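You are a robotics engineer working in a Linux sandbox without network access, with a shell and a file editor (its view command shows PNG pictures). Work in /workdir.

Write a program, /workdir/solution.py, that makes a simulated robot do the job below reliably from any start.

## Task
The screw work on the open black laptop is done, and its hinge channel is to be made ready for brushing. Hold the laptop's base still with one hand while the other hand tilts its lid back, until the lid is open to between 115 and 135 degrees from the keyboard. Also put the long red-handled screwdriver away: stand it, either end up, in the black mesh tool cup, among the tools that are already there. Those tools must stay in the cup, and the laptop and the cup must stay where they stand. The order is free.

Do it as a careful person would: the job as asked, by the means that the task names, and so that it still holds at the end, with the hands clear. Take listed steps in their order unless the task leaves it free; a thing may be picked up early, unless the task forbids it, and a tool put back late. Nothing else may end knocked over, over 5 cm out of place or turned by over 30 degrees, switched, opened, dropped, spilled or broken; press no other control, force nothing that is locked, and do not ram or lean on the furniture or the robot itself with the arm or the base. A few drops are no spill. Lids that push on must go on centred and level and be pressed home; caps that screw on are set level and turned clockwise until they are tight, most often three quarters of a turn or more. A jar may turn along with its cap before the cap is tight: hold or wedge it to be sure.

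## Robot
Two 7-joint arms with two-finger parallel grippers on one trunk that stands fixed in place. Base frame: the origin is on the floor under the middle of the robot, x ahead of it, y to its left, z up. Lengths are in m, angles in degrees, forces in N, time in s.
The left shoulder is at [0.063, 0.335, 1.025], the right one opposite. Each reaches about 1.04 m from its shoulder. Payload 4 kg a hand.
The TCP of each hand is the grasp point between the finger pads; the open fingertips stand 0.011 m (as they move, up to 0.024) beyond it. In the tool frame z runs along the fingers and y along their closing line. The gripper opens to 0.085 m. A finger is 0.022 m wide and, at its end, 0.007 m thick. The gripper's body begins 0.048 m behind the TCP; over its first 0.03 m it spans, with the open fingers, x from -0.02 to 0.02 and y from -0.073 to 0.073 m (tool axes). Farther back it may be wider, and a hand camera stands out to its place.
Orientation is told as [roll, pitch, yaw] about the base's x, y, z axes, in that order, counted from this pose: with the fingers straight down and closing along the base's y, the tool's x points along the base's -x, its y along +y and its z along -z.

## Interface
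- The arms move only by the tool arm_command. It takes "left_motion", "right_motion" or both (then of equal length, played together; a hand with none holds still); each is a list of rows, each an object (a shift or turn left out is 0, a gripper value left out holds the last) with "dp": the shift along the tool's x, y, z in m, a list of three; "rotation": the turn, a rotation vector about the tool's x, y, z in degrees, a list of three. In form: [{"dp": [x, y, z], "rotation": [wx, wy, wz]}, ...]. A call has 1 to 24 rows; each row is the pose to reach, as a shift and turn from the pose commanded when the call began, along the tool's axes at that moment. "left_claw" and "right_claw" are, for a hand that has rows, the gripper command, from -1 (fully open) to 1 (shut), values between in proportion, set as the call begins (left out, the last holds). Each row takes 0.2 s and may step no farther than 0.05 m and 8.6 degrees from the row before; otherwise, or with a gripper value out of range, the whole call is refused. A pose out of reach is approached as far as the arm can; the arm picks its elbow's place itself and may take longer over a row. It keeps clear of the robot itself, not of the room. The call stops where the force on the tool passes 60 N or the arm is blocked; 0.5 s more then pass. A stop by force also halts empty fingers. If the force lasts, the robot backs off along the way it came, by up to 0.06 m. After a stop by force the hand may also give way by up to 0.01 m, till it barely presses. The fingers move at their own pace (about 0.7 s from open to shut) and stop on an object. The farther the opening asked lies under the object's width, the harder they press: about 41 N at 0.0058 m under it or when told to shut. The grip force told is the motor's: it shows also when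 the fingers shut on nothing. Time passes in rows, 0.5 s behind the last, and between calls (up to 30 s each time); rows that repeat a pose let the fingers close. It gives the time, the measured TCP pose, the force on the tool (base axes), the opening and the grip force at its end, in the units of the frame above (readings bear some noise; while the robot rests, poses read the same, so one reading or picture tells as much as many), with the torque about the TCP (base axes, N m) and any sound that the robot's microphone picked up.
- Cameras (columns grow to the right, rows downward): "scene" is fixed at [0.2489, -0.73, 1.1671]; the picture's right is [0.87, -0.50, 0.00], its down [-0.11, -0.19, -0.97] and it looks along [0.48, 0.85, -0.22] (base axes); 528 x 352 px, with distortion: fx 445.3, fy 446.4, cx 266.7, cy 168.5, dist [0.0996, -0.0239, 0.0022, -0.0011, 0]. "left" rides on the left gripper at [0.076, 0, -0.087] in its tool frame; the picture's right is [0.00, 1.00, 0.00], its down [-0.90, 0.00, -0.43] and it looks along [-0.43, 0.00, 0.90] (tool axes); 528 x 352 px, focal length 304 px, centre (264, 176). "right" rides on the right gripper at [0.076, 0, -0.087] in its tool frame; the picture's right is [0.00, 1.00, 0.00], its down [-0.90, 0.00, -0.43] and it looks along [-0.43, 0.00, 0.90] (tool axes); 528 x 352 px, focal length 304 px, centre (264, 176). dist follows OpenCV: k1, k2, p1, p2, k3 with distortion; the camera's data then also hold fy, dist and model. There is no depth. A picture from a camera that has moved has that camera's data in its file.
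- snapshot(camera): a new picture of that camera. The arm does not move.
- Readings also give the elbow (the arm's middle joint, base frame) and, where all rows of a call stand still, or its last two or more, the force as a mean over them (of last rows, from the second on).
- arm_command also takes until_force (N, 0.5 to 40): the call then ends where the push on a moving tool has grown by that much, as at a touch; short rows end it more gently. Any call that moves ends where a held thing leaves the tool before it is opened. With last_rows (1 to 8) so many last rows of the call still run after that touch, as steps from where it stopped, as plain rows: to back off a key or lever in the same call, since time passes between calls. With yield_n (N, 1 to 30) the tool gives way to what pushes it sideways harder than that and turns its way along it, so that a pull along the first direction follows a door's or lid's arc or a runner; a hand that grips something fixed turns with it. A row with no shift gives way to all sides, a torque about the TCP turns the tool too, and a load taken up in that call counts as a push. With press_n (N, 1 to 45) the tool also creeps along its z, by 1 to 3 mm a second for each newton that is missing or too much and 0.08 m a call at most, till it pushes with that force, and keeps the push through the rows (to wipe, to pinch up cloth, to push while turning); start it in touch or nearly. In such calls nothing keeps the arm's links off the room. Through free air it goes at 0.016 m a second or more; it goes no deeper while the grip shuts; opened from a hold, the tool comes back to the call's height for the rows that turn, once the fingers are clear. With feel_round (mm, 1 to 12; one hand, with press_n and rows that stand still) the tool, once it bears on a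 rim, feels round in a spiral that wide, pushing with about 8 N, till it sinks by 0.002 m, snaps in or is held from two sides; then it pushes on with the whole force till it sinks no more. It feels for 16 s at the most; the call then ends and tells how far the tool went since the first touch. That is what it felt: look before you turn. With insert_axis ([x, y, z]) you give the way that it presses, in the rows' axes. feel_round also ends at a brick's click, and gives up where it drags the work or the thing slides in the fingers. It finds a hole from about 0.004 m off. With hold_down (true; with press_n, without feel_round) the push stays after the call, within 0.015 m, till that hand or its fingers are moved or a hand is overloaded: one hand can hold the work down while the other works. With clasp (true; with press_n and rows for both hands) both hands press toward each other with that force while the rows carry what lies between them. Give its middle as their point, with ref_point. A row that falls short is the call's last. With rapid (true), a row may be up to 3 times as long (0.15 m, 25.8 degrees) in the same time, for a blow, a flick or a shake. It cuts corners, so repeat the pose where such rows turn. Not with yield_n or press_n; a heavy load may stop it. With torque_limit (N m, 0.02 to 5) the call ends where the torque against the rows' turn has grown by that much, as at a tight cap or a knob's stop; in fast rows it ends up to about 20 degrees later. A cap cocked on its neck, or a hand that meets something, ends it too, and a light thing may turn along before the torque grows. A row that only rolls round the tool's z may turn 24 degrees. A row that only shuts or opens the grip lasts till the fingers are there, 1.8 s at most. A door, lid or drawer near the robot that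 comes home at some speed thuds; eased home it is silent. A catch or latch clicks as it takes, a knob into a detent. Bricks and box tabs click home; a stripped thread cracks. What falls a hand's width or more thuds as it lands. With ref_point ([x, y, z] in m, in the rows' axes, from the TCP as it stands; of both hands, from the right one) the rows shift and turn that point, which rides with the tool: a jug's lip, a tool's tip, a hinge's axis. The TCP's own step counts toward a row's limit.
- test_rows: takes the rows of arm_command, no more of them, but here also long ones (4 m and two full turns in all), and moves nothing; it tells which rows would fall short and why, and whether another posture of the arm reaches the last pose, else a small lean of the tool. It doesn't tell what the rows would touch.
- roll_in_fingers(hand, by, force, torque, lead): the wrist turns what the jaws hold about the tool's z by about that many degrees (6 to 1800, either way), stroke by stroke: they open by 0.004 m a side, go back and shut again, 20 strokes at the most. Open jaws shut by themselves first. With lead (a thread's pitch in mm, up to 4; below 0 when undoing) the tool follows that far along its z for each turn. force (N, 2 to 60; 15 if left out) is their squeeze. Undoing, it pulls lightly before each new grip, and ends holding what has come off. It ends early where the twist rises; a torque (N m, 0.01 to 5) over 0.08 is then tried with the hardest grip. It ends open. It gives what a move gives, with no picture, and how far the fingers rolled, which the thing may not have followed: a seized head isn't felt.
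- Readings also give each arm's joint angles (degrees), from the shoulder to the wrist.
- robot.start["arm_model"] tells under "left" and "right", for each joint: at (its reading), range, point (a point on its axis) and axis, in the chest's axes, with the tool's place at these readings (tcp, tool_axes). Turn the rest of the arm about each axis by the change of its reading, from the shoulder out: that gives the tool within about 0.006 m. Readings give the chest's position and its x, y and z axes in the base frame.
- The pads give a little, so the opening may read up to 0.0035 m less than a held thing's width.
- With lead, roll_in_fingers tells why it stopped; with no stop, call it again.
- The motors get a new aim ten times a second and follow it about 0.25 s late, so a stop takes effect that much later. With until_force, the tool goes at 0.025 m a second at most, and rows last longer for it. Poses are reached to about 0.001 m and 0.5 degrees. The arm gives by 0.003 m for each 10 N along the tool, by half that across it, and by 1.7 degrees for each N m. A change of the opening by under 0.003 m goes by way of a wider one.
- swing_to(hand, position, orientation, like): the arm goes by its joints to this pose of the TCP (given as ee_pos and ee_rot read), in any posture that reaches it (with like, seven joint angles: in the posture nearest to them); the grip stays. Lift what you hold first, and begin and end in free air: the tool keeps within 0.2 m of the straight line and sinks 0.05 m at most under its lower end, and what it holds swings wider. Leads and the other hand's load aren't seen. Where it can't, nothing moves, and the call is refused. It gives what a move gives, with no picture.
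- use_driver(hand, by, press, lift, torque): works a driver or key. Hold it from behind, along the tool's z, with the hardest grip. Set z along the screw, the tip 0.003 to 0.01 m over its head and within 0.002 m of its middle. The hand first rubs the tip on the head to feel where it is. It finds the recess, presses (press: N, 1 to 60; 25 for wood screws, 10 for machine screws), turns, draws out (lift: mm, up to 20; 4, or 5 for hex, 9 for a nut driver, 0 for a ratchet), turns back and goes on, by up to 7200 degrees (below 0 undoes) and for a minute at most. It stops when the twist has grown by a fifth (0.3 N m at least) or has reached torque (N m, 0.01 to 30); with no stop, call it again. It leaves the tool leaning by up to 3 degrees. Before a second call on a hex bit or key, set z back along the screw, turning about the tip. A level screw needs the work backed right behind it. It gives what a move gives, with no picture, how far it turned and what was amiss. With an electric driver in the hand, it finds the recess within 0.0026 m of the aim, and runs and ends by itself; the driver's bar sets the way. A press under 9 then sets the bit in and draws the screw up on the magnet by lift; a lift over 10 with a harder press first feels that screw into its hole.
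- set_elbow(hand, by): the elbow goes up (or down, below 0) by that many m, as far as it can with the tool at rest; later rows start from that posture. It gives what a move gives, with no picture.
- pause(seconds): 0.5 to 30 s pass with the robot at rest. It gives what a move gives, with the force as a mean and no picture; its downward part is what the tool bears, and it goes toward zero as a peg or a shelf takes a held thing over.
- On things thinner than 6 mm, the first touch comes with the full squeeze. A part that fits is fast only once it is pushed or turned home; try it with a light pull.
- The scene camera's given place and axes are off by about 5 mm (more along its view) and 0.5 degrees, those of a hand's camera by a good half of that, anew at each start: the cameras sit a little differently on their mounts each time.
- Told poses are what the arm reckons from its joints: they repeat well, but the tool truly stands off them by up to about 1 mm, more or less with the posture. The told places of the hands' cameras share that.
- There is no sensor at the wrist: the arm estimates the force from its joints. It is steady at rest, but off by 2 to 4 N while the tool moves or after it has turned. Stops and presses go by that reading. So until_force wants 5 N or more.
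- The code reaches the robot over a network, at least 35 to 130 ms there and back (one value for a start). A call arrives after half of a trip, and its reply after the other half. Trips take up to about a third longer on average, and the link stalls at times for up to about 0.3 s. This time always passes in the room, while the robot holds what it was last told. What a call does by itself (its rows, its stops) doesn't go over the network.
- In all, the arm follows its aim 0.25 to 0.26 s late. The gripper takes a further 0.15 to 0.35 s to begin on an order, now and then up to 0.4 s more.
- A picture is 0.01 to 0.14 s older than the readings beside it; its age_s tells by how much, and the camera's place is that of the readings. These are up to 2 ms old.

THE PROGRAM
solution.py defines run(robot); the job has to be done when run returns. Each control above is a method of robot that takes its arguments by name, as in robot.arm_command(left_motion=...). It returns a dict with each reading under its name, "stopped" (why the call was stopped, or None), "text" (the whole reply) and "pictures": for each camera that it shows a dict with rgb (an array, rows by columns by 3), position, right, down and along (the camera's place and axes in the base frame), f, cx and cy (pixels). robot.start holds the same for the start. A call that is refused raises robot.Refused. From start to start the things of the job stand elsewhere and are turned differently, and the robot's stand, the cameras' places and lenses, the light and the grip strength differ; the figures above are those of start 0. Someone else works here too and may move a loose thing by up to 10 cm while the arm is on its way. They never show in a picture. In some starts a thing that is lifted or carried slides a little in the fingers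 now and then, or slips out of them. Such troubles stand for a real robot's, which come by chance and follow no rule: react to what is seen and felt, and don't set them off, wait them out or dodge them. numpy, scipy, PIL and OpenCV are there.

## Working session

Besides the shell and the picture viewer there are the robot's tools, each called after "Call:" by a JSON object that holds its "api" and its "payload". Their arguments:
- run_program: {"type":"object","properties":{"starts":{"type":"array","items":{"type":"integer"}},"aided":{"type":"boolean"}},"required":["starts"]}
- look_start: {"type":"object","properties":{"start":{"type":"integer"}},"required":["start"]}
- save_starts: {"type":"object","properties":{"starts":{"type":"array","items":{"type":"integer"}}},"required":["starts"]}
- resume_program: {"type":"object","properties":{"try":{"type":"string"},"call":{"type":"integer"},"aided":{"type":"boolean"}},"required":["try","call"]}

Start 0 reads:
time: 0.0
left_ee_pos: [0.3517, 0.1322, 1.2029]
left_ee_rot: [0.0, 0.0, -0.1]
left_ft_force: [0.0, 0.0, 0.0]
left_wrist_torque: [0.0, 0.0, 0.0]
left_width: 0.0853
left_finger_force: 0.0
left_joint angles: [31.1, 6.3, -3.4, 70.9, 0.4, 102.8, 145.7]
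left_elbow: [0.1018, 0.3109, 1.4431]
right_ee_pos: [0.4101, -0.2077, 1.1074]
right_ee_rot: [0.0, 0.0, 0.0]
right_ft_force: [0.0, 0.0, 0.0]
right_wrist_torque: [0.0, 0.0, 0.0]
right_width: 0.0853
right_finger_force: 0.0
right_joint angles: [-28.3, 16.3, -63.2, 85.3, 14.5, 87.3, 145.4]
right_elbow: [0.1549, -0.3911, 1.43]
chest position: [-0.0, 0.0001, 1.0248]
chest axes: [[1.0, -0.0002, 0.0], [0.0002, 1.0, 0.0], [0.0, 0.0, 1.0]]
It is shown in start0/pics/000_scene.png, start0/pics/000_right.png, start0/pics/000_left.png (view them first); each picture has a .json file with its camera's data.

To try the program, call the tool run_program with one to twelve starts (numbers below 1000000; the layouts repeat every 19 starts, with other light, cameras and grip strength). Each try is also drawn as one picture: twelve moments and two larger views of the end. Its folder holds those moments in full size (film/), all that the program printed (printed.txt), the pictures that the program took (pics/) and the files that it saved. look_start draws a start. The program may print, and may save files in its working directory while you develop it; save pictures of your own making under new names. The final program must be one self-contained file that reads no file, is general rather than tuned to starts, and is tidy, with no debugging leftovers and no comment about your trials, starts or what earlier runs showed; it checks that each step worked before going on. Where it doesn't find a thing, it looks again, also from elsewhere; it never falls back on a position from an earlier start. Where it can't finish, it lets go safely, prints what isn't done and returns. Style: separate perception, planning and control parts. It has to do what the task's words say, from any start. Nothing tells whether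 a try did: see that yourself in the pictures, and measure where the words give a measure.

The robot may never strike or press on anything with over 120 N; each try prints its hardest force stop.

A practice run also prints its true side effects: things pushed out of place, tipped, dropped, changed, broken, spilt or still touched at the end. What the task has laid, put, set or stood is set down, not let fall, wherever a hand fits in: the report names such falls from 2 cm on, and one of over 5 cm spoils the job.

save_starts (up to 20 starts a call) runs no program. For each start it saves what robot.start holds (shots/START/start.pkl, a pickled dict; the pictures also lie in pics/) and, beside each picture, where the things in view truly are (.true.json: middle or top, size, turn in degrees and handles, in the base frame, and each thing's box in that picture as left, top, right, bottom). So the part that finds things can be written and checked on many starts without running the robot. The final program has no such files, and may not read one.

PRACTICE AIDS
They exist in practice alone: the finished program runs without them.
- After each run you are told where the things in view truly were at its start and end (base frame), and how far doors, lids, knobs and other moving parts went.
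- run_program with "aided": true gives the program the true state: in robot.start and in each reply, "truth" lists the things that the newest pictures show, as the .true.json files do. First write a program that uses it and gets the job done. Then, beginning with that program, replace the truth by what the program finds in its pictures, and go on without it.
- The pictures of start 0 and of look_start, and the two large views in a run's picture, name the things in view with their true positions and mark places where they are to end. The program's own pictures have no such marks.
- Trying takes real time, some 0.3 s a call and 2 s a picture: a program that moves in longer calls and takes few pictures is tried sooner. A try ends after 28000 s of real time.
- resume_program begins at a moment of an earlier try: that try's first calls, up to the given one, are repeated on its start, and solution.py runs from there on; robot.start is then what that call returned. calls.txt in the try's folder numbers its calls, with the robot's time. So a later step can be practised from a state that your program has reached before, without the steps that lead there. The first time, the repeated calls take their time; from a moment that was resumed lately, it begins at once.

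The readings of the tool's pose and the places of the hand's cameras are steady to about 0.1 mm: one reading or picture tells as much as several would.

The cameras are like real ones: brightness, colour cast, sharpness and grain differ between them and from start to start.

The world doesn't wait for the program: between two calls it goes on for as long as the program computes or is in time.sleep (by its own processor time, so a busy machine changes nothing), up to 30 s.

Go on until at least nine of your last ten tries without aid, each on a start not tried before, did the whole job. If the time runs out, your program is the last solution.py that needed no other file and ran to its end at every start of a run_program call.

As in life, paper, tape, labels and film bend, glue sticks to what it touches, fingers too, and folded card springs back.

```bash
cd /workdir; ls -laR . | head -50; for f in start0/pics/*.json; do echo $f; cat $f; echo; done; nproc; free -g; python3 -V; python3 -c "import cv2, numpy, scipy; print(cv2.__version__, numpy.__version__, scipy.__version__)"; pip list 2>/dev/null
```

```text
.:
total 16
drwxr-xr-x  4 agent agent 4096 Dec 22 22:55 .
drwxr-xr-x 22 root  root  4096 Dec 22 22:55 ..
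drwxr-xr-x  2 agent agent 4096 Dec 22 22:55 pics
drwxr-xr-x  3 agent agent 4096 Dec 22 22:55 start0

./pics:
total 8
drwxr-xr-x 2 agent agent 4096 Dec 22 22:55 .
drwxr-xr-x 4 agent agent 4096 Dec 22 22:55 ..

./start0:
total 12
drwxr-xr-x 3 agent agent 4096 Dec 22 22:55 .
drwxr-xr-x 4 agent agent 4096 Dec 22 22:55 ..
drwxr-xr-x 2 agent agent 4096 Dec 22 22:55 pics

./start0/pics:
total 828
drwxr-xr-x 2 agent agent   4096 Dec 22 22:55 .
drwxr-xr-x 3 agent agent   4096 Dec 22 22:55 ..
-rw-r--r-- 1 agent agent    195 Jan  1  1970 000_left.json
-rw-r--r-- 1 agent agent 292024 Jan  1  1970 000_left.png
-rw-r--r-- 1 agent agent    196 Jan  1  1970 000_right.json
-rw-r--r-- 1 agent agent 237438 Jan  1  1970 000_right.png
-rw-r--r-- 1 agent agent    274 Jan  1  1970 000_scene.json
-rw-r--r-- 1 agent agent 290879 Jan  1  1970 000_scene.png
start0/pics/000_left.json
{"position": [0.2754, 0.1312, 1.291], "right": [0.0024, 1.0, 0.0008], "down": [0.9031, -0.0024, 0.4295], "along": [0.4295, -0.0004, -0.9031], "f": 303.9, "cx": 264.0, "cy": 176.0, "age_s": 0.048}
start0/pics/000_right.json
{"position": [0.3342, -0.2073, 1.1946], "right": [0.0014, 1.0, 0.0011], "down": [0.9031, -0.0017, 0.4294], "along": [0.4294, 0.0004, -0.9031], "f": 303.9, "cx": 264.0, "cy": 176.0, "age_s": 0.032}
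start0/pics/000_scene.json
{"position": [0.2489, -0.73, 1.1671], "right": [0.8681, -0.4964, 0.0], "down": [-0.1104, -0.1931, -0.975], "along": [0.484, 0.8463, -0.2224], "f": 445.3, "cx": 266.7, "cy": 168.5, "fy": 446.4, "dist": [0.0996, -0.0239, 0.0022, -0.0011, 0], "model": "radial", "age_s": 0.065}
2
               total        used        free      shared  buff/cache   available
Mem:               3           0           3           0           0           3
Swap:              0           0           0
Python 3.13.15
4.12.0 2.3.5 1.16.1
```

View /workdir/start0/pics/000_scene.png

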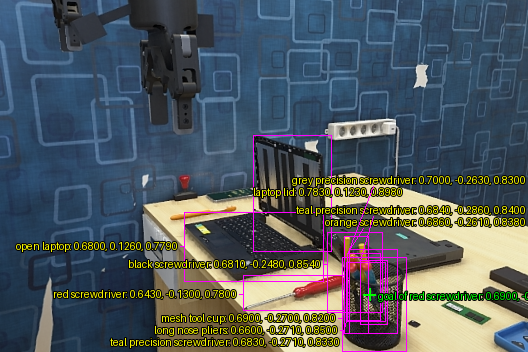

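View /workdir/start0/pics/000_right.png

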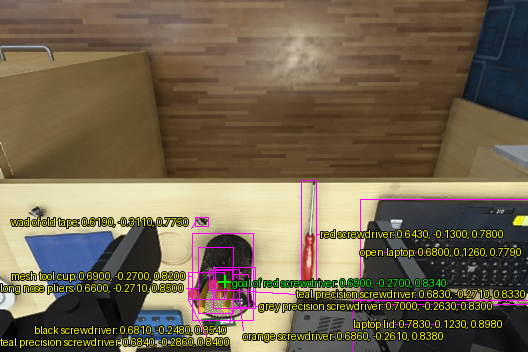

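View /workdir/start0/pics/000_left.png

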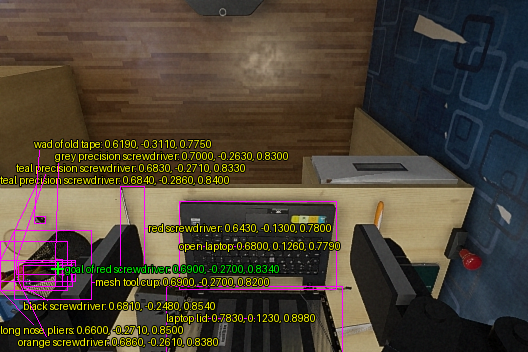

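Call:
{"api": "save_starts", "payload": {"starts": [0,1,2,3,4,5,6,7,8,9,10,11,12,13,14,15,16,17,18]}}

```text
shots/0: start.pkl, pics/000_scene.true.json, pics/000_right.true.json, pics/000_left.true.json
shots/1: start.pkl, pics/000_scene.true.json, pics/000_right.true.json, pics/000_left.true.json
shots/2: start.pkl, pics/000_scene.true.json, pics/000_right.true.json, pics/000_left.true.json
shots/3: start.pkl, pics/000_scene.true.json, pics/000_right.true.json, pics/000_left.true.json
shots/4: start.pkl, pics/000_scene.true.json, pics/000_right.true.json, pics/000_left.true.json
shots/5: start.pkl, pics/000_scene.true.json, pics/000_right.true.json, pics/000_left.true.json
shots/6: start.pkl, pics/000_scene.true.json, pics/000_right.true.json, pics/000_left.true.json
shots/7: start.pkl, pics/000_scene.true.json, pics/000_right.true.json, pics/000_left.true.json
shots/8: start.pkl, pics/000_scene.true.json, pics/000_right.true.json, pics/000_left.true.json
shots/9: start.pkl, pics/000_scene.true.json, pics/000_right.true.json, pics/000_left.true.json
shots/10: start.pkl, pics/000_scene.true.json, pics/000_right.true.json, pics/000_left.true.json
shots/11: start.pkl, pics/000_scene.true.json, pics/000_right.true.json, pics/000_left.true.json
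shots/12: start.pkl, pics/000_scene.true.json, pics/000_right.true.json, pics/000_left.true.json
shots/13: start.pkl, pics/000_scene.true.json, pics/000_right.true.json, pics/000_left.true.json
shots/14: start.pkl, pics/000_scene.true.json, pics/000_right.true.json, pics/000_left.true.json
shots/15: start.pkl, pics/000_scene.true.json, pics/000_right.true.json, pics/000_left.true.json
shots/16: start.pkl, pics/000_scene.true.json, pics/000_right.true.json, pics/000_left.true.json
shots/17: start.pkl, pics/000_scene.true.json, pics/000_right.true.json, pics/000_left.true.json
shots/18: start.pkl, pics/000_scene.true.json, pics/000_right.true.json, pics/000_left.true.json
```

```bash
cd /workdir; ls shots/0 shots/0/pics; cat shots/0/pics/000_scene.true.json; echo; python3 -c "
import pickle
d=pickle.load(open('shots/0/start.pkl','rb'))
for k,v in d.items():
    if k=='pictures':
        for c,p in v.items(): print(c,{a:(b if a!='rgb' else b.shape) for a,b in p.items()})
    else: print(k,':',v)
"
```

```text
shots/0:
pics
start.pkl

shots/0/pics:
000_left.json
000_left.png
000_left.true.json
000_right.json
000_right.png
000_right.true.json
000_scene.json
000_scene.png
000_scene.true.json
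{"time_s": 0.0, "things": [{"name": "open laptop", "centre": [0.68, 0.126, 0.779], "size": [0.303, 0.206, 0.018], "yaw": -91.0, "tilt": 0, "foot_top_z": [0.77, 0.788], "box": [184, 212, 323, 281]}, {"name": "laptop lid", "centre": [0.783, 0.123, 0.898], "handles": [[0.773, 0.124, 0.997]], "moves": "turns", "axis": [0.02, 1.0, 0.0], "pivot": [0.788, 0.124, 0.79], "now": 85.0, "shut_open": [0.0, 135.0], "box": [253, 135, 331, 251]}, {"name": "red screwdriver", "centre": [0.643, -0.13, 0.78], "size": [0.022, 0.019, 0.207], "yaw": -90.0, "tilt": 90, "foot_top_z": [0.77, 0.789], "box": [243, 275, 344, 310]}, {"name": "mesh tool cup", "centre": [0.69, -0.27, 0.82], "size": [0.088, 0.088, 0.101], "yaw": -90.0, "tilt": 0, "foot_top_z": [0.77, 0.871], "box": [342, 257, 406, 351]}, {"name": "black screwdriver", "centre": [0.681, -0.248, 0.854], "size": [0.019, 0.016, 0.167], "yaw": -87.0, "tilt": 33, "foot_top_z": [0.777, 0.93], "box": [327, 232, 382, 312]}, {"name": "long nose pliers", "centre": [0.66, -0.271, 0.85], "size": [0.045, 0.008, 0.155], "yaw": -88.0, "tilt": 8, "foot_top_z": [0.773, 0.928], "box": [344, 236, 368, 333]}, {"name": "orange screwdriver", "centre": [0.686, -0.261, 0.838], "size": [0.015, 0.013, 0.148], "yaw": -89.0, "tilt": 30, "foot_top_z": [0.77, 0.905], "box": [347, 253, 380, 320]}, {"name": "teal precision screwdriver", "centre": [0.684, -0.286, 0.84], "size": [0.014, 0.014, 0.156], "yaw": -98.0, "tilt": 33, "foot_top_z": [0.769, 0.91], "box": [360, 260, 387, 324]}, {"name": "teal precision screwdriver", "centre": [0.683, -0.271, 0.833], "size": [0.014, 0.014, 0.146], "yaw": -88.0, "tilt": 36, "foot_top_z": [0.77, 0.897], "box": [346, 262, 385, 321]}, {"name": "grey precision screwdriver", "centre": [0.7, -0.263, 0.83], "size": [0.011, 0.011, 0.139], "yaw":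 -143.0, "tilt": 36, "foot_top_z": [0.77, 0.891], "box": [349, 249, 397, 333]}, {"name": "wad of old tape", "centre": [0.619, -0.311, 0.775], "corners": [[0.626, -0.306, 0.774], [0.617, -0.303, 0.775], [0.614, -0.32, 0.773], [0.616, -0.322, 0.773]], "top_z": 0.781}]}
stopped : None
text : time: 0.0
left_ee_pos: [0.3517, 0.1322, 1.2029]
left_ee_rot: [0.0, 0.0, -0.1]
left_ft_force: [0.0, 0.0, 0.0]
left_wrist_torque: [0.0, 0.0, 0.0]
left_width: 0.0853
left_finger_force: 0.0
left_joint angles: [31.1, 6.3, -3.4, 70.9, 0.4, 102.8, 145.7]
left_elbow: [0.1018, 0.3109, 1.4431]
right_ee_pos: [0.4101, -0.2077, 1.1074]
right_ee_rot: [0.0, 0.0, 0.0]
right_ft_force: [0.0, 0.0, 0.0]
right_wrist_torque: [0.0, 0.0, 0.0]
right_width: 0.0853
right_finger_force: 0.0
right_joint angles: [-28.3, 16.3, -63.2, 85.3, 14.5, 87.3, 145.4]
right_elbow: [0.1549, -0.3911, 1.43]
chest position: [-0.0, 0.0001, 1.0248]
chest axes: [[1.0, -0.0002, 0.0], [0.0002, 1.0, 0.0], [0.0, 0.0, 1.0]]
time : 0.0
left_ee_pos : [0.3517, 0.1322, 1.2029]
left_ee_rot : [0.0, 0.0, -0.1]
left_ft_force : [0.0, 0.0, 0.0]
left_wrist_torque : [0.0, 0.0, 0.0]
left_width : 0.0853
left_finger_force : 0.0
left_joint angles : [31.1, 6.3, -3.4, 70.9, 0.4, 102.8, 145.7]
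left_elbow : [0.1018, 0.3109, 1.4431]
right_ee_pos : [0.4101, -0.2077, 1.1074]
right_ee_rot : [0.0, 0.0, 0.0]
right_ft_force : [0.0, 0.0, 0.0]
right_wrist_torque : [0.0, 0.0, 0.0]
right_width : 0.0853
right_finger_force : 0.0
right_joint angles : [-28.3, 16.3, -63.2, 85.3, 14.5, 87.3, 145.4]
right_elbow : [0.1549, -0.3911, 1.43]
chest position : [-0.0, 0.0001, 1.0248]
chest axes : [[1.0, -0.0002, 0.0], [0.0002, 1.0, 0.0], [0.0, 0.0, 1.0]]
scene {'position': array([ 0.2489, -0.73  ,  1.1671]), 'right': array([ 0.8681, -0.4964,  0.    ]), 'down': array([-0.1104, -0.1931, -0.975 ]), 'along': array([ 0.484 ,  0.8463, -0.2224]), 'f': 445.3, 'cx': 266.7, 'cy': 168.5, 'fy': 446.4, 'dist': array([ 0.0996, -0.0239,  0.0022, -0.0011,  0.    ]), 'model': 'radial', 'age_s': 0.065, 'rgb': (352, 528, 3)}
right {'position': array([ 0.3342, -0.2073,  1.1946]), 'right': array([0.0014, 1.    , 0.0011]), 'down': array([ 0.9031, -0.0017,  0.4294]), 'along': array([ 4.294e-01,  4.000e-04, -9.031e-01]), 'f': 303.9, 'cx': 264.0, 'cy': 176.0, 'age_s': 0.032, 'rgb': (352, 528, 3)}
left {'position': array([0.2754, 0.1312, 1.291 ]), 'right': array([2.4e-03, 1.0e+00, 8.0e-04]), 'down': array([ 0.9031, -0.0024,  0.4295]), 'along': array([ 4.295e-01, -4.000e-04, -9.031e-01]), 'f': 303.9, 'cx': 264.0, 'cy': 176.0, 'age_s': 0.048, 'rgb': (352, 528, 3)}
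arm_model : {'left': {'at': [31.06, 6.34, -3.38, 70.91, 0.36, 102.76, 145.72], 'range': [[-175.0, 175.0], [-126.0, 126.0], [-175.0, 175.0], [2.0, 145.0], [-175.0, 175.0], [-117.0, 117.0], [-175.0, 175.0]], 'point': [[0.06, 0.33, -0.1284], [0.0628, 0.3346, 0.0], [0.086, 0.3281, 0.2091], [0.1023, 0.3108, 0.4182], [0.2666, 0.1909, 0.4643], [0.3518, 0.1325, 0.4877], [0.3516, 0.1323, 0.3202]], 'axis': [[0.0, 0.0, -1.0], [0.5159, 0.8567, 0.0], [0.0947, -0.057, 0.9939], [0.5652, 0.8249, -0.0065], [0.8054, -0.5501, 0.2208], [0.5641, 0.8257, -0.0003], [-0.0003, -0.0002, -1.0]], 'slides': [False, False, False, False, False, False, False], 'tcp': [0.3516, 0.1323, 0.1782], 'tool_axes': [[-1.0, 0.0011, 0.0003], [0.0011, 1.0, -0.0002], [-0.0003, -0.0002, -1.0]]}, 'right': {'at': [-28.29, 16.33, -63.16, 85.29, 14.54, 87.26, 145.37], 'range': [[-175.0, 175.0], [-126.0, 126.0], [-175.0, 175.0], [2.0, 145.0], [-175.0, 175.0], [-117.0, 117.0], [-175.0, 175.0]], 'point': [[0.06, -0.33, -0.1284], [0.0575, -0.3347, 0.0], [0.1065, -0.3684, 0.2019], [0.1552, -0.3913, 0.4054], [0.3231, -0.2679, 0.397], [0.41, -0.2077, 0.392], [0.4099, -0.2075, 0.2245]], 'axis': [[0.0, 0.0, 1.0], [0.4739, 0.8806, 0.0], [-0.2476, 0.1333, -0.9597], [-0.54, 0.8034, 0.2509], [-0.822, -0.5674, 0.0478], [-0.5681, 0.823, 0.0001], [0.0, -0.0002, 1.0]], 'slides': [False, False, False, False, False, False, False], 'tcp': [0.4099, -0.2075, 0.0825], 'tool_axes': [[-1.0, 0.0002, 0.0], [0.0002, 1.0, 0.0002], [0.0, 0.0002, -1.0]]}}
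```

```bash
cd /workdir; mkdir -p dev; cat > dev/summ.py <<'E'
import json,pickle,sys,numpy as np
for s in range(19):
    d=pickle.load(open(f'shots/{s}/start.pkl','rb'))
    T={}
    for c in ['scene','left','right']:
        for i,t in enumerate(json.load(open(f'shots/{s}/pics/000_{c}.true.json'))['things']):
            T[(t['name'],tuple(t['centre']))]=t
    print('---',s,d['left_ee_pos'],d['left_ee_rot'],d['right_ee_pos'],d['right_ee_rot'],d['chest position'],d['pictures']['scene']['position'],d['pictures']['scene']['f'],d['pictures']['left']['f'],d['pictures']['right']['f'])
    for (n,c),t in T.items():
        if n in('open laptop','red screwdriver','mesh tool cup'): print('  ',n,c,t['size'],t['yaw'],t['tilt'],t['foot_top_z'])
        elif n=='laptop lid': print('  ',n,c,t['handles'],t['pivot'],t['now'])
    print('  ',[n for n,c in T if n not in('open laptop','red screwdriver','mesh tool cup','laptop lid')].__len__())
E
python3 dev/summ.py
cat > dev/mont.py <<'E'
import sys,cv2,numpy as np
def mont(files,out,cols,scale=1,labels=None):
    ims=[cv2.imread(f) if isinstance(f,str) else f for f in files]
    ims=[cv2.resize(i,None,fx=scale,fy=scale,interpolation=cv2.INTER_CUBIC if scale>1 else cv2.INTER_AREA) for i in ims]
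    if labels:
        for i,l in zip(ims,labels): cv2.putText(i,str(l),(4,16),0,0.5,(0,255,255),1)
    while len(ims)%cols: ims.append(ims[0]*0)
    cv2.imwrite(out,np.vstack([np.hstack(ims[i:i+cols]) for i in range(0,len(ims),cols)]))
if __name__=='__main__':
    mont(sys.argv[4:],sys.argv[1],int(sys.argv[2]),float(sys.argv[3]))
E
python3 dev/mont.py dev/a.png 3 1 $(for s in 0 1 2 3; do for c in scene right left; do echo shots/$s/pics/000_$c.png; done; done)
```

```text
--- 0 [0.3517, 0.1322, 1.2029] [0.0, 0.0, -0.1] [0.4101, -0.2077, 1.1074] [0.0, 0.0, 0.0] [-0.0, 0.0001, 1.0248] [ 0.2489 -0.73    1.1671] 445.3 303.9 303.9
   open laptop (0.68, 0.126, 0.779) [0.303, 0.206, 0.018] -91.0 0 [0.77, 0.788]
   laptop lid (0.783, 0.123, 0.898) [[0.773, 0.124, 0.997]] [0.788, 0.124, 0.79] 85.0
   red screwdriver (0.643, -0.13, 0.78) [0.022, 0.019, 0.207] -90.0 90 [0.77, 0.789]
   mesh tool cup (0.69, -0.27, 0.82) [0.088, 0.088, 0.101] -90.0 0 [0.77, 0.871]
   7
--- 1 [0.4016, 0.2233, 1.1575] [0.0, 0.0, 0.0] [0.3663, -0.085, 1.1911] [0.2, -0.1, 0.1] [0.0, 0.0001, 1.025] [ 0.2131 -0.6578  1.1434] 445.3 303.9 303.9
   open laptop (0.68, 0.176, 0.779) [0.303, 0.206, 0.018] -91.0 0 [0.77, 0.788]
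   laptop lid (0.783, 0.173, 0.898) [[0.773, 0.174, 0.997]] [0.788, 0.174, 0.79] 85.0
   red screwdriver (0.643, -0.08, 0.78) [0.022, 0.019, 0.207] -90.0 90 [0.77, 0.789]
   mesh tool cup (0.69, -0.22, 0.82) [0.088, 0.088, 0.101] -90.0 0 [0.77, 0.871]
   3
--- 2 [0.4115, 0.2055, 1.141] [0.0, 0.0, 0.0] [0.429, -0.166, 1.107] [0.0, 0.0, 0.0] [0.0001, 0.0001, 1.0248] [ 1.192  -0.8872  1.4765] 477.9 303.9 303.9
   open laptop (0.63, 0.176, 0.779) [0.303, 0.206, 0.018] -91.0 0 [0.77, 0.788]
   laptop lid (0.733, 0.173, 0.898) [[0.723, 0.174, 0.997]] [0.738, 0.174, 0.79] 85.0
   red screwdriver (0.593, -0.08, 0.78) [0.022, 0.019, 0.207] -90.0 90 [0.77, 0.789]
   mesh tool cup (0.64, -0.22, 0.82) [0.088, 0.088, 0.101] -90.0 0 [0.77, 0.871]
   12
--- 3 [0.3207, 0.1972, 1.2021] [0.0, 0.0, 0.0] [0.3568, -0.1184, 1.1585] [0.0, 0.0, 0.0] [0.0001, -0.0, 1.0248] [ 0.5955 -0.672   1.3456] 376.1 303.9 303.9
   open laptop (0.63, 0.226, 0.779) [0.303, 0.206, 0.018] -91.0 0 [0.77, 0.788]
   laptop lid (0.733, 0.223, 0.898) [[0.723, 0.224, 0.997]] [0.738, 0.224, 0.79] 85.0
   red screwdriver (0.593, -0.03, 0.78) [0.022, 0.019, 0.207] -90.0 90 [0.77, 0.789]
   mesh tool cup (0.64, -0.17, 0.82) [0.088, 0.088, 0.101] -90.0 0 [0.77, 0.871]
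   7
--- 4 [0.3038, 0.2217, 1.236] [0.0, 0.1, 0.0] [0.3674, -0.0812, 1.1724] [0.1, 0.0, 0.0] [0.0001, -0.0001, 1.0246] [ 0.2322 -0.6362  1.2373] 442.5 303.9 303.9
   open laptop (0.68, 0.226, 0.779) [0.303, 0.206, 0.018] -91.0 0 [0.77, 0.788]
   laptop lid (0.783, 0.223, 0.898) [[0.773, 0.224, 0.997]] [0.788, 0.224, 0.79] 85.0
   red screwdriver (0.643, -0.03, 0.78) [0.022, 0.019, 0.207] -90.0 90 [0.77, 0.789]
   mesh tool cup (0.69, -0.17, 0.82) [0.088, 0.088, 0.101] -90.0 0 [0.77, 0.871]
   5
--- 5 [0.3929, 0.2377, 1.1458] [0.0, 0.0, -0.1] [0.3506, -0.1383, 1.1822] [0.1, -0.1, 0.0] [0.0001, 0.0001, 1.0249] [ 0.1567 -0.6635  1.2045] 425.4 303.9 303.9
   open laptop (0.58, 0.176, 0.779) [0.303, 0.206, 0.018] -91.0 0 [0.77, 0.788]
   laptop lid (0.683, 0.173, 0.898) [[0.673, 0.174, 0.997]] [0.688, 0.174, 0.79] 85.0
   red screwdriver (0.543, -0.08, 0.78) [0.022, 0.019, 0.207] -90.0 90 [0.77, 0.789]
   mesh tool cup (0.59, -0.22, 0.82) [0.088, 0.088, 0.101] -90.0 0 [0.77, 0.871]
   12
--- 6 [0.4236, 0.1797, 1.1456] [0.0, -0.1, 0.1] [0.4272, -0.1711, 1.1072] [0.0, 0.0, 0.0] [0.0002, 0.0, 1.0248] [ 0.0338 -0.6326  1.1777] 457.9 303.9 303.9
   open laptop (0.58, 0.127, 0.779) [0.303, 0.206, 0.018] -91.0 0 [0.77, 0.788]
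   laptop lid (0.683, 0.123, 0.898) [[0.673, 0.125, 0.997]] [0.688, 0.124, 0.79] 85.0
   red screwdriver (0.543, -0.13, 0.78) [0.022, 0.019, 0.207] -90.0 90 [0.77, 0.789]
   mesh tool cup (0.59, -0.27, 0.82) [0.088, 0.088, 0.101] -90.0 0 [0.77, 0.871]
   12
--- 7 [0.3518, 0.1314, 1.1763] [-0.1, 0.0, 0.1] [0.4141, -0.1988, 1.1402] [0.1, -0.1, 0.0] [0.0001, 0.0001, 1.025] [ 1.0726 -1.0642  1.2844] 477.9 303.9 303.9
   open laptop (0.63, 0.127, 0.779) [0.303, 0.206, 0.018] -91.0 0 [0.77, 0.788]
   laptop lid (0.733, 0.123, 0.898) [[0.723, 0.125, 0.997]] [0.738, 0.124, 0.79] 85.0
   red screwdriver (0.593, -0.13, 0.78) [0.022, 0.019, 0.207] -90.0 90 [0.77, 0.789]
   mesh tool cup (0.64, -0.27, 0.82) [0.088, 0.088, 0.101] -90.0 0 [0.77, 0.871]
   10
--- 8 [0.3463, 0.147, 1.1942] [0.0, 0.0, 0.0] [0.4492, -0.0991, 1.1073] [0.1, 0.0, 0.0] [-0.0002, 0.0, 1.0248] [ 0.7505 -0.7201  1.3227] 387.9 303.9 303.9
   open laptop (0.63, 0.176, 0.779) [0.303, 0.206, 0.018] -91.0 0 [0.77, 0.788]
   laptop lid (0.733, 0.173, 0.898) [[0.723, 0.174, 0.997]] [0.738, 0.174, 0.79] 85.0
   red screwdriver (0.593, -0.08, 0.78) [0.022, 0.019, 0.207] -90.0 90 [0.77, 0.789]
   mesh tool cup (0.64, -0.22, 0.82) [0.088, 0.088, 0.101] -90.0 0 [0.77, 0.871]
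   12
--- 9 [0.3989, 0.2284, 1.1618] [0.0, 0.0, 0.0] [0.3627, -0.0998, 1.2028] [0.0, 0.0, 0.0] [0.0001, 0.0001, 1.0247] [ 0.9393 -0.648   1.2431] 420.7 303.9 303.9
   open laptop (0.63, 0.226, 0.779) [0.303, 0.206, 0.018] -91.0 0 [0.77, 0.788]
   laptop lid (0.733, 0.223, 0.898) [[0.723, 0.224, 0.997]] [0.738, 0.224, 0.79] 85.0
   red screwdriver (0.593, -0.03, 0.78) [0.022, 0.019, 0.207] -90.0 90 [0.77, 0.789]
   mesh tool cup (0.64, -0.17, 0.82) [0.088, 0.088, 0.101] -90.0 0 [0.77, 0.871]
   12
--- 10 [0.3082, 0.2159, 1.2289] [0.0, 0.0, 0.0] [0.3675, -0.0821, 1.1797] [0.0, 0.0, -0.1] [0.0002, -0.0, 1.025] [ 0.8291 -1.0612  1.2541] 477.9 303.9 303.9
   open laptop (0.68, 0.226, 0.779) [0.303, 0.206, 0.018] -91.0 0 [0.77, 0.788]
   laptop lid (0.783, 0.223, 0.898) [[0.773, 0.224, 0.997]] [0.788, 0.224, 0.79] 85.0
   red screwdriver (0.643, -0.03, 0.78) [0.022, 0.019, 0.207] -90.0 90 [0.77, 0.789]
   mesh tool cup (0.69, -0.17, 0.82) [0.088, 0.088, 0.101] -90.0 0 [0.77, 0.871]
   4
--- 11 [0.4146, 0.1991, 1.1372] [0.0, 0.0, 0.0] [0.3549, -0.1249, 1.1658] [0.0, 0.0, 0.0] [-0.0, -0.0001, 1.0248] [ 0.9149 -1.0615  1.2848] 477.9 303.9 303.9
   open laptop (0.58, 0.176, 0.779) [0.303, 0.206, 0.018] -91.0 0 [0.77, 0.788]
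   laptop lid (0.683, 0.173, 0.898) [[0.673, 0.174, 0.997]] [0.688, 0.174, 0.79] 85.0
   red screwdriver (0.543, -0.08, 0.78) [0.022, 0.019, 0.207] -90.0 90 [0.77, 0.789]
   mesh tool cup (0.59, -0.22, 0.82) [0.088, 0.088, 0.101] -90.0 0 [0.77, 0.871]
   12
--- 12 [0.4056, 0.2168, 1.127] [0.0, 0.0, 0.0] [0.4196, -0.1881, 1.1073] [-0.1, 0.0, 0.0] [-0.0001, -0.0001, 1.025] [ 0.871  -0.7759  1.1559] 449.4 303.9 303.9
   open laptop (0.58, 0.126, 0.779) [0.303, 0.206, 0.018] -91.0 0 [0.77, 0.788]
   laptop lid (0.683, 0.123, 0.898) [[0.673, 0.124, 0.997]] [0.688, 0.124, 0.79] 85.0
   red screwdriver (0.543, -0.13, 0.78) [0.022, 0.019, 0.207] -90.0 90 [0.77, 0.789]
   mesh tool cup (0.59, -0.27, 0.82) [0.088, 0.088, 0.101] -90.0 0 [0.77, 0.871]
   12
--- 13 [0.4089, 0.2112, 1.1466] [-0.1, 0.1, 0.1] [0.4258, -0.175, 1.1076] [0.0, -0.1, -0.1] [-0.0001, 0.0001, 1.0248] [ 0.9916 -0.7191  1.2482] 421.8 303.9 303.9
   open laptop (0.63, 0.126, 0.779) [0.303, 0.206, 0.018] -91.0 0 [0.77, 0.788]
   laptop lid (0.733, 0.123, 0.898) [[0.723, 0.124, 0.997]] [0.738, 0.124, 0.79] 85.0
   red screwdriver (0.593, -0.13, 0.78) [0.022, 0.019, 0.207] -90.0 90 [0.77, 0.789]
   mesh tool cup (0.64, -0.27, 0.82) [0.088, 0.088, 0.101] -90.0 0 [0.77, 0.871]
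   12
--- 14 [0.4083, 0.2111, 1.1333] [-0.1, -0.1, 0.1] [0.4257, -0.1736, 1.1072] [0.0, 0.0, 0.0] [0.0, 0.0, 1.0249] [ 0.4723 -0.7749  1.1794] 418.2 303.9 303.9
   open laptop (0.58, 0.177, 0.779) [0.303, 0.206, 0.018] -91.0 0 [0.77, 0.788]
   laptop lid (0.683, 0.173, 0.898) [[0.673, 0.175, 0.997]] [0.688, 0.174, 0.79] 85.0
   red screwdriver (0.543, -0.08, 0.78) [0.022, 0.019, 0.207] -90.0 90 [0.77, 0.789]
   mesh tool cup (0.59, -0.22, 0.82) [0.088, 0.088, 0.101] -90.0 0 [0.77, 0.871]
   12
--- 15 [0.3406, 0.1594, 1.2113] [0.1, 0.0, 0.0] [0.419, -0.1888, 1.143] [0.0, 0.0, 0.0] [-0.0002, 0.0, 1.0247] [ 0.7867 -0.7552  1.3225] 394.1 303.9 303.9
   open laptop (0.58, 0.126, 0.779) [0.303, 0.206, 0.018] -91.0 0 [0.77, 0.788]
   laptop lid (0.683, 0.123, 0.898) [[0.673, 0.124, 0.997]] [0.688, 0.124, 0.79] 85.0
   red screwdriver (0.543, -0.13, 0.78) [0.022, 0.019, 0.207] -90.0 90 [0.77, 0.789]
   mesh tool cup (0.59, -0.27, 0.82) [0.088, 0.088, 0.101] -90.0 0 [0.77, 0.871]
   12
--- 16 [0.4168, 0.1937, 1.1602] [0.0, -0.1, 0.1] [0.4261, -0.1724, 1.1073] [0.1, 0.0, 0.0] [-0.0, 0.0003, 1.0249] [ 0.56   -0.8175  1.2258] 408.7 303.9 303.9
   open laptop (0.63, 0.127, 0.779) [0.303, 0.206, 0.018] -91.0 0 [0.77, 0.788]
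   laptop lid (0.733, 0.123, 0.898) [[0.723, 0.125, 0.997]] [0.738, 0.124, 0.79] 85.0
   red screwdriver (0.593, -0.13, 0.78) [0.022, 0.019, 0.207] -90.0 90 [0.77, 0.789]
   mesh tool cup (0.64, -0.27, 0.82) [0.088, 0.088, 0.101] -90.0 0 [0.77, 0.871]
   12
--- 17 [0.3327, 0.1753, 1.2067] [-0.1, -0.1, -0.1] [0.3582, -0.1149, 1.1481] [0.0, -0.1, 0.0] [-0.0002, 0.0001, 1.0249] [ 0.8211 -0.7537  1.2986] 401.2 303.9 303.9
   open laptop (0.58, 0.126, 0.779) [0.303, 0.206, 0.018] -91.0 0 [0.77, 0.788]
   laptop lid (0.683, 0.123, 0.898) [[0.673, 0.124, 0.997]] [0.688, 0.124, 0.79] 85.0
   red screwdriver (0.543, -0.13, 0.78) [0.022, 0.019, 0.207] -90.0 90 [0.77, 0.789]
   mesh tool cup (0.59, -0.27, 0.82) [0.088, 0.088, 0.101] -90.0 0 [0.77, 0.871]
   12
--- 18 [0.3372, 0.1675, 1.1995] [0.0, 0.0, 0.0] [0.4155, -0.1974, 1.1406] [0.0, 0.0, 0.0] [-0.0001, -0.0001, 1.0248] [ 0.9737 -1.0821  1.3427] 477.9 303.9 303.9
   open laptop (0.63, 0.127, 0.779) [0.303, 0.206, 0.018] -91.0 0 [0.77, 0.788]
   laptop lid (0.733, 0.123, 0.898) [[0.723, 0.125, 0.997]] [0.738, 0.124, 0.79] 85.0
   red screwdriver (0.593, -0.13, 0.78) [0.022, 0.019, 0.207] -90.0 90 [0.77, 0.789]
   mesh tool cup (0.64, -0.27, 0.82) [0.088, 0.088, 0.101] -90.0 0 [0.77, 0.871]
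   8
```

View /workdir/dev/a.png

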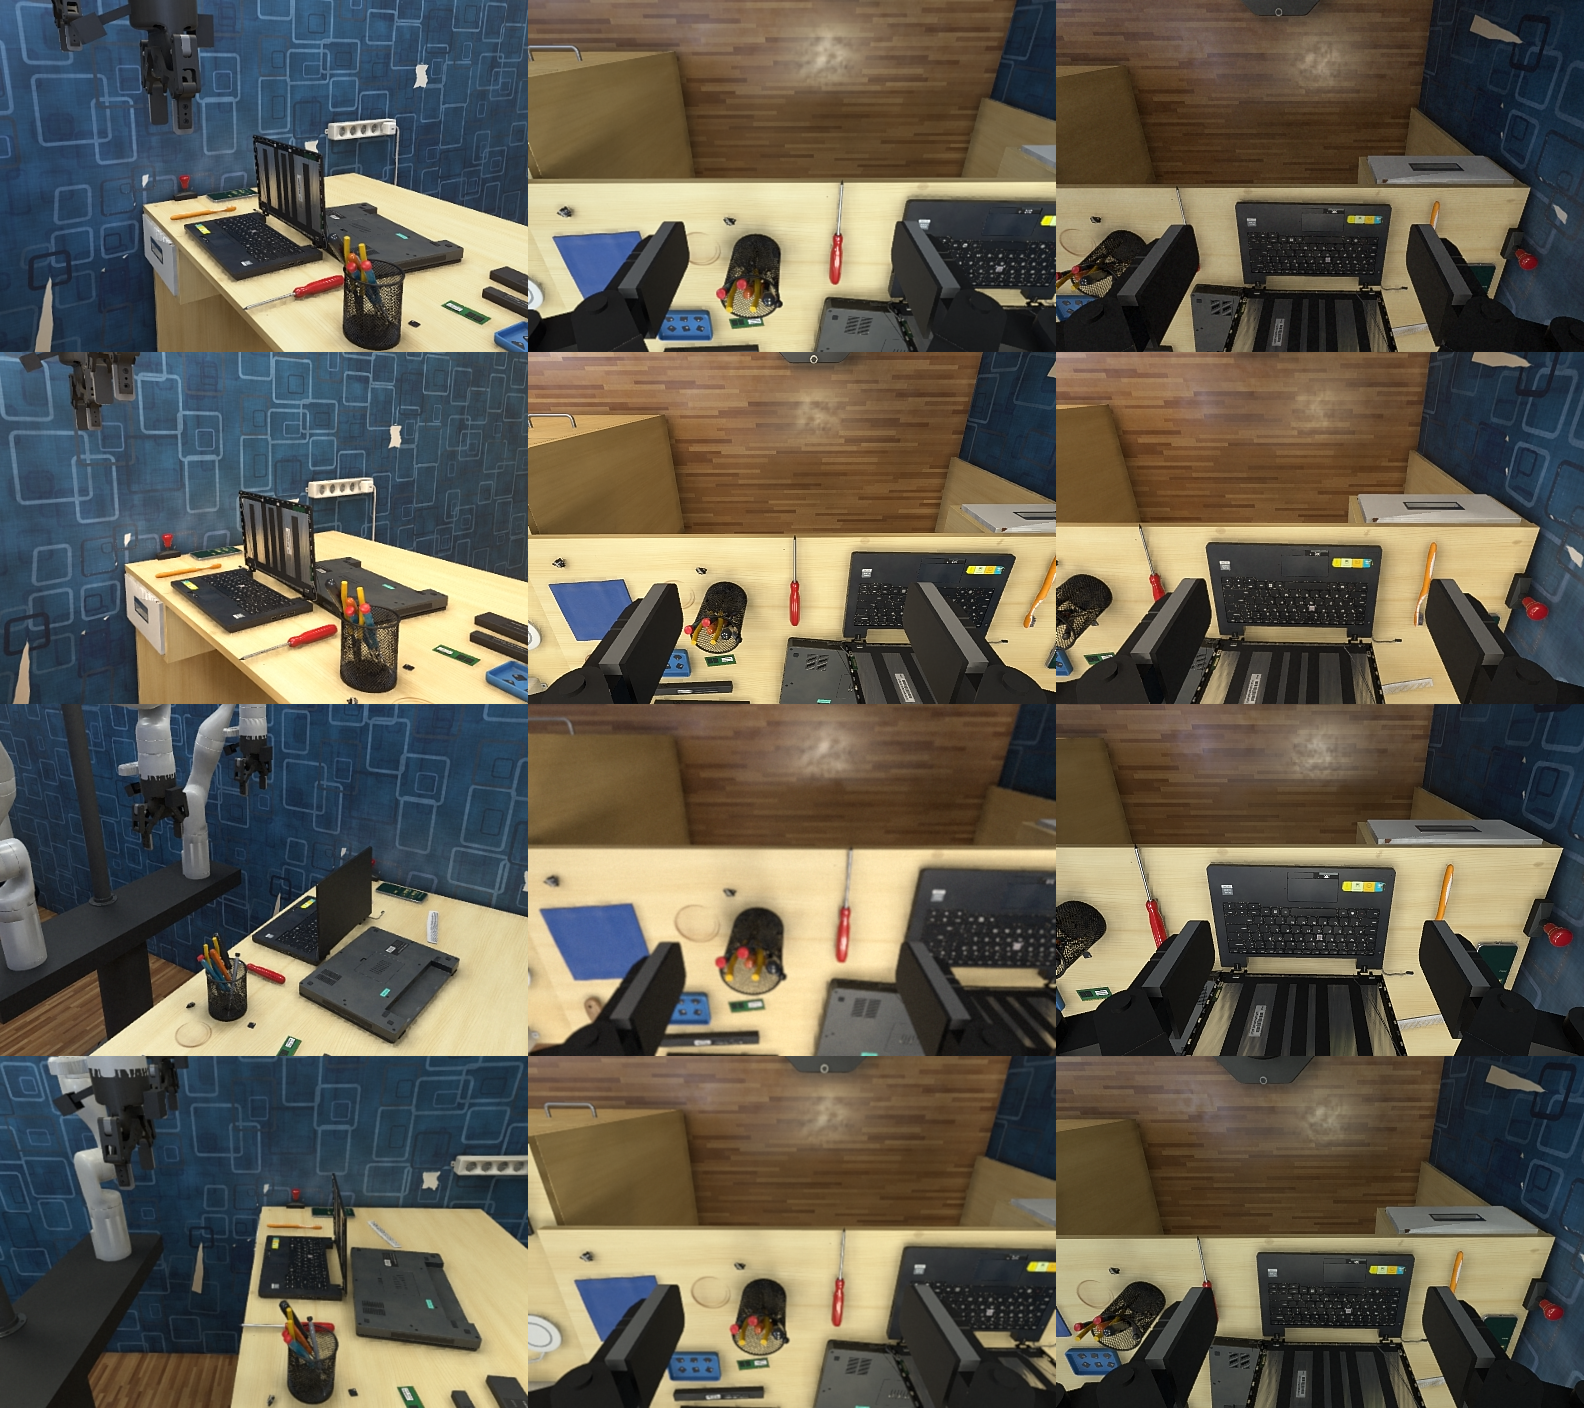

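```bash
cd /workdir; cat > dev/summ2.py <<'E'
import json,pickle,sys,numpy as np
for s in [2,5,6,8,9,11,12]:
    T={}
    for c in ['scene','left','right']:
        for i,t in enumerate(json.load(open(f'shots/{s}/pics/000_{c}.true.json'))['things']):
            T[(t['name'],tuple(t['centre']))]=t
    print('---',s)
    for (n,c),t in T.items():
        t=dict(t); t.pop('box',None)
        if s==2 or 'screwdriver' in n or 'pliers' in n: print('  ',t)
E
python3 dev/summ2.py
python3 dev/mont.py dev/a.png 2 1.6 shots/{5,8,9,12,14,15}/pics/000_scene.png
```

```text
--- 2
   {'name': 'open laptop', 'centre': [0.63, 0.176, 0.779], 'size': [0.303, 0.206, 0.018], 'yaw': -91.0, 'tilt': 0, 'foot_top_z': [0.77, 0.788]}
   {'name': 'laptop lid', 'centre': [0.733, 0.173, 0.898], 'handles': [[0.723, 0.174, 0.997]], 'moves': 'turns', 'axis': [0.02, 1.0, 0.0], 'pivot': [0.738, 0.174, 0.79], 'now': 85.0, 'shut_open': [0.0, 135.0]}
   {'name': 'red screwdriver', 'centre': [0.593, -0.08, 0.78], 'size': [0.022, 0.019, 0.207], 'yaw': -90.0, 'tilt': 90, 'foot_top_z': [0.77, 0.789]}
   {'name': 'mesh tool cup', 'centre': [0.64, -0.22, 0.82], 'size': [0.088, 0.088, 0.101], 'yaw': -90.0, 'tilt': 0, 'foot_top_z': [0.77, 0.871]}
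   {'name': 'black screwdriver', 'centre': [0.631, -0.198, 0.854], 'size': [0.019, 0.016, 0.167], 'yaw': -87.0, 'tilt': 33, 'foot_top_z': [0.777, 0.93]}
   {'name': 'long nose pliers', 'centre': [0.61, -0.221, 0.85], 'size': [0.045, 0.008, 0.155], 'yaw': -88.0, 'tilt': 8, 'foot_top_z': [0.773, 0.928]}
   {'name': 'orange screwdriver', 'centre': [0.636, -0.211, 0.838], 'size': [0.015, 0.013, 0.148], 'yaw': -89.0, 'tilt': 30, 'foot_top_z': [0.77, 0.905]}
   {'name': 'teal precision screwdriver', 'centre': [0.634, -0.236, 0.84], 'size': [0.014, 0.014, 0.156], 'yaw': -98.0, 'tilt': 33, 'foot_top_z': [0.769, 0.91]}
   {'name': 'teal precision screwdriver', 'centre': [0.633, -0.221, 0.833], 'size': [0.014, 0.014, 0.146], 'yaw': -88.0, 'tilt': 36, 'foot_top_z': [0.77, 0.897]}
   {'name': 'grey precision screwdriver', 'centre': [0.65, -0.213, 0.83], 'size': [0.011, 0.011, 0.139], 'yaw': -143.0, 'tilt': 36, 'foot_top_z': [0.77, 0.891]}
   {'name': 'wad of old tape', 'centre': [0.569, -0.261, 0.775], 'corners': [[0.576, -0.256, 0.774], [0.567, -0.253, 0.775], [0.564, -0.27, 0.773], [0.566, -0.272, 0.773]], 'top_z': 0.781}
   {'name': 'right click key', 'centre': [0.541, 0.177, 0.787], 'handles': [[0.54, 0.177, 0.788]], 'moves': 'slides', 'axis': [0.0, 0.0, -1.0], 'now': -0.0, 'shut_open': [0.0, 0.001]}
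   {'name': 'touchpad', 'centre': [0.568, 0.196, 0.787], 'handles': [[0.568, 0.196, 0.788]], 'moves': 'slides', 'axis': [0.0, 0.0, -1.0], 'now': -0.0, 'shut_open': [0.0, 0.001]}
   {'name': 'space key', 'centre': [0.61, 0.198, 0.787], 'handles': [[0.61, 0.198, 0.788]], 'moves': 'slides', 'axis': [0.0, 0.0, -1.0], 'now': -0.0, 'shut_open': [0.0, 0.001]}
   {'name': 'left alt key', 'centre': [0.611, 0.247, 0.787], 'handles': [[0.611, 0.247, 0.788]], 'moves': 'slides', 'axis': [0.0, 0.0, -1.0], 'now': -0.0, 'shut_open': [0.0, 0.001]}
   {'name': 'right alt key', 'centre': [0.609, 0.149, 0.787], 'handles': [[0.609, 0.149, 0.788]], 'moves': 'slides', 'axis': [0.0, 0.0, -1.0], 'now': -0.0, 'shut_open': [0.0, 0.001]}
--- 5
   {'name': 'red screwdriver', 'centre': [0.543, -0.08, 0.78], 'size': [0.022, 0.019, 0.207], 'yaw': -90.0, 'tilt': 90, 'foot_top_z': [0.77, 0.789]}
   {'name': 'black screwdriver', 'centre': [0.581, -0.198, 0.854], 'size': [0.019, 0.016, 0.167], 'yaw': -87.0, 'tilt': 33, 'foot_top_z': [0.777, 0.93]}
   {'name': 'long nose pliers', 'centre': [0.56, -0.221, 0.85], 'size': [0.045, 0.008, 0.155], 'yaw': -88.0, 'tilt': 8, 'foot_top_z': [0.773, 0.928]}
   {'name': 'orange screwdriver', 'centre': [0.586, -0.211, 0.838], 'size': [0.015, 0.013, 0.148], 'yaw': -89.0, 'tilt': 30, 'foot_top_z': [0.77, 0.905]}
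   {'name': 'teal precision screwdriver', 'centre': [0.584, -0.236, 0.84], 'size': [0.014, 0.014, 0.156], 'yaw': -98.0, 'tilt': 33, 'foot_top_z': [0.769, 0.91]}
   {'name': 'teal precision screwdriver', 'centre': [0.583, -0.221, 0.833], 'size': [0.014, 0.014, 0.146], 'yaw': -88.0, 'tilt': 36, 'foot_top_z': [0.77, 0.897]}
--- 6
   {'name': 'red screwdriver', 'centre': [0.543, -0.13, 0.78], 'size': [0.022, 0.019, 0.207], 'yaw': -90.0, 'tilt': 90, 'foot_top_z': [0.77, 0.789]}
   {'name': 'black screwdriver', 'centre': [0.581, -0.248, 0.854], 'size': [0.019, 0.016, 0.167], 'yaw': -87.0, 'tilt': 33, 'foot_top_z': [0.777, 0.93]}
   {'name': 'orange screwdriver', 'centre': [0.586, -0.261, 0.838], 'size': [0.015, 0.013, 0.148], 'yaw': -89.0, 'tilt': 30, 'foot_top_z': [0.77, 0.905]}
   {'name': 'long nose pliers', 'centre': [0.56, -0.271, 0.85], 'size': [0.045, 0.008, 0.155], 'yaw': -88.0, 'tilt': 8, 'foot_top_z': [0.773, 0.928]}
   {'name': 'teal precision screwdriver', 'centre': [0.584, -0.286, 0.84], 'size': [0.014, 0.014, 0.156], 'yaw': -98.0, 'tilt': 33, 'foot_top_z': [0.769, 0.91]}
   {'name': 'teal precision screwdriver', 'centre': [0.583, -0.271, 0.833], 'size': [0.014, 0.014, 0.146], 'yaw': -88.0, 'tilt': 36, 'foot_top_z': [0.77, 0.897]}
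   {'name': 'grey precision screwdriver', 'centre': [0.601, -0.263, 0.83], 'size': [0.011, 0.011, 0.139], 'yaw': -143.0, 'tilt': 36, 'foot_top_z': [0.77, 0.891]}
--- 8
   {'name': 'red screwdriver', 'centre': [0.593, -0.08, 0.78], 'size': [0.022, 0.019, 0.207], 'yaw': -90.0, 'tilt': 90, 'foot_top_z': [0.77, 0.789]}
   {'name': 'black screwdriver', 'centre': [0.631, -0.198, 0.854], 'size': [0.019, 0.016, 0.167], 'yaw': -87.0, 'tilt': 33, 'foot_top_z': [0.777, 0.93]}
   {'name': 'orange screwdriver', 'centre': [0.636, -0.211, 0.838], 'size': [0.015, 0.013, 0.148], 'yaw': -89.0, 'tilt': 30, 'foot_top_z': [0.77, 0.905]}
   {'name': 'long nose pliers', 'centre': [0.61, -0.221, 0.85], 'size': [0.045, 0.008, 0.155], 'yaw': -88.0, 'tilt': 8, 'foot_top_z': [0.773, 0.928]}
   {'name': 'teal precision screwdriver', 'centre': [0.634, -0.236, 0.84], 'size': [0.014, 0.014, 0.156], 'yaw': -98.0, 'tilt': 33, 'foot_top_z': [0.769, 0.91]}
   {'name': 'teal precision screwdriver', 'centre': [0.633, -0.221, 0.833], 'size': [0.014, 0.014, 0.146], 'yaw': -88.0, 'tilt': 36, 'foot_top_z': [0.77, 0.897]}
   {'name': 'grey precision screwdriver', 'centre': [0.65, -0.213, 0.83], 'size': [0.011, 0.011, 0.139], 'yaw': -143.0, 'tilt': 36, 'foot_top_z': [0.77, 0.891]}
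--- 9
   {'name': 'red screwdriver', 'centre': [0.593, -0.03, 0.78], 'size': [0.022, 0.019, 0.207], 'yaw': -90.0, 'tilt': 90, 'foot_top_z': [0.77, 0.789]}
   {'name': 'black screwdriver', 'centre': [0.631, -0.148, 0.854], 'size': [0.019, 0.016, 0.167], 'yaw': -87.0, 'tilt': 33, 'foot_top_z': [0.777, 0.93]}
   {'name': 'long nose pliers', 'centre': [0.61, -0.171, 0.85], 'size': [0.045, 0.008, 0.155], 'yaw': -88.0, 'tilt': 8, 'foot_top_z': [0.773, 0.928]}
   {'name': 'orange screwdriver', 'centre': [0.636, -0.161, 0.838], 'size': [0.015, 0.013, 0.148], 'yaw': -89.0, 'tilt': 30, 'foot_top_z': [0.77, 0.905]}
   {'name': 'teal precision screwdriver', 'centre': [0.634, -0.186, 0.84], 'size': [0.014, 0.014, 0.156], 'yaw': -98.0, 'tilt': 33, 'foot_top_z': [0.769, 0.91]}
--- 11
   {'name': 'red screwdriver', 'centre': [0.543, -0.08, 0.78], 'size': [0.022, 0.019, 0.207], 'yaw': -90.0, 'tilt': 90, 'foot_top_z': [0.77, 0.789]}
   {'name': 'black screwdriver', 'centre': [0.581, -0.198, 0.854], 'size': [0.019, 0.016, 0.167], 'yaw': -87.0, 'tilt': 33, 'foot_top_z': [0.777, 0.93]}
   {'name': 'long nose pliers', 'centre': [0.56, -0.221, 0.85], 'size': [0.045, 0.008, 0.155], 'yaw': -88.0, 'tilt': 8, 'foot_top_z': [0.773, 0.928]}
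   {'name': 'orange screwdriver', 'centre': [0.586, -0.211, 0.838], 'size': [0.015, 0.013, 0.148], 'yaw': -89.0, 'tilt': 30, 'foot_top_z': [0.77, 0.905]}
   {'name': 'teal precision screwdriver', 'centre': [0.584, -0.236, 0.84], 'size': [0.014, 0.014, 0.156], 'yaw': -98.0, 'tilt': 33, 'foot_top_z': [0.769, 0.91]}
--- 12
   {'name': 'red screwdriver', 'centre': [0.543, -0.13, 0.78], 'size': [0.022, 0.019, 0.207], 'yaw': -90.0, 'tilt': 90, 'foot_top_z': [0.77, 0.789]}
   {'name': 'black screwdriver', 'centre': [0.581, -0.248, 0.854], 'size': [0.019, 0.016, 0.167], 'yaw': -87.0, 'tilt': 33, 'foot_top_z': [0.777, 0.93]}
   {'name': 'long nose pliers', 'centre': [0.56, -0.271, 0.85], 'size': [0.045, 0.008, 0.155], 'yaw': -88.0, 'tilt': 8, 'foot_top_z': [0.773, 0.928]}
   {'name': 'orange screwdriver', 'centre': [0.586, -0.261, 0.838], 'size': [0.015, 0.013, 0.148], 'yaw': -89.0, 'tilt': 30, 'foot_top_z': [0.77, 0.905]}
   {'name': 'teal precision screwdriver', 'centre': [0.584, -0.286, 0.84], 'size': [0.014, 0.014, 0.156], 'yaw': -98.0, 'tilt': 33, 'foot_top_z': [0.769, 0.91]}
   {'name': 'teal precision screwdriver', 'centre': [0.583, -0.271, 0.833], 'size': [0.014, 0.014, 0.146], 'yaw': -88.0, 'tilt': 36, 'foot_top_z': [0.77, 0.897]}
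   {'name': 'grey precision screwdriver', 'centre': [0.6, -0.263, 0.83], 'size': [0.011, 0.011, 0.139], 'yaw': -143.0, 'tilt': 36, 'foot_top_z': [0.77, 0.891]}
```

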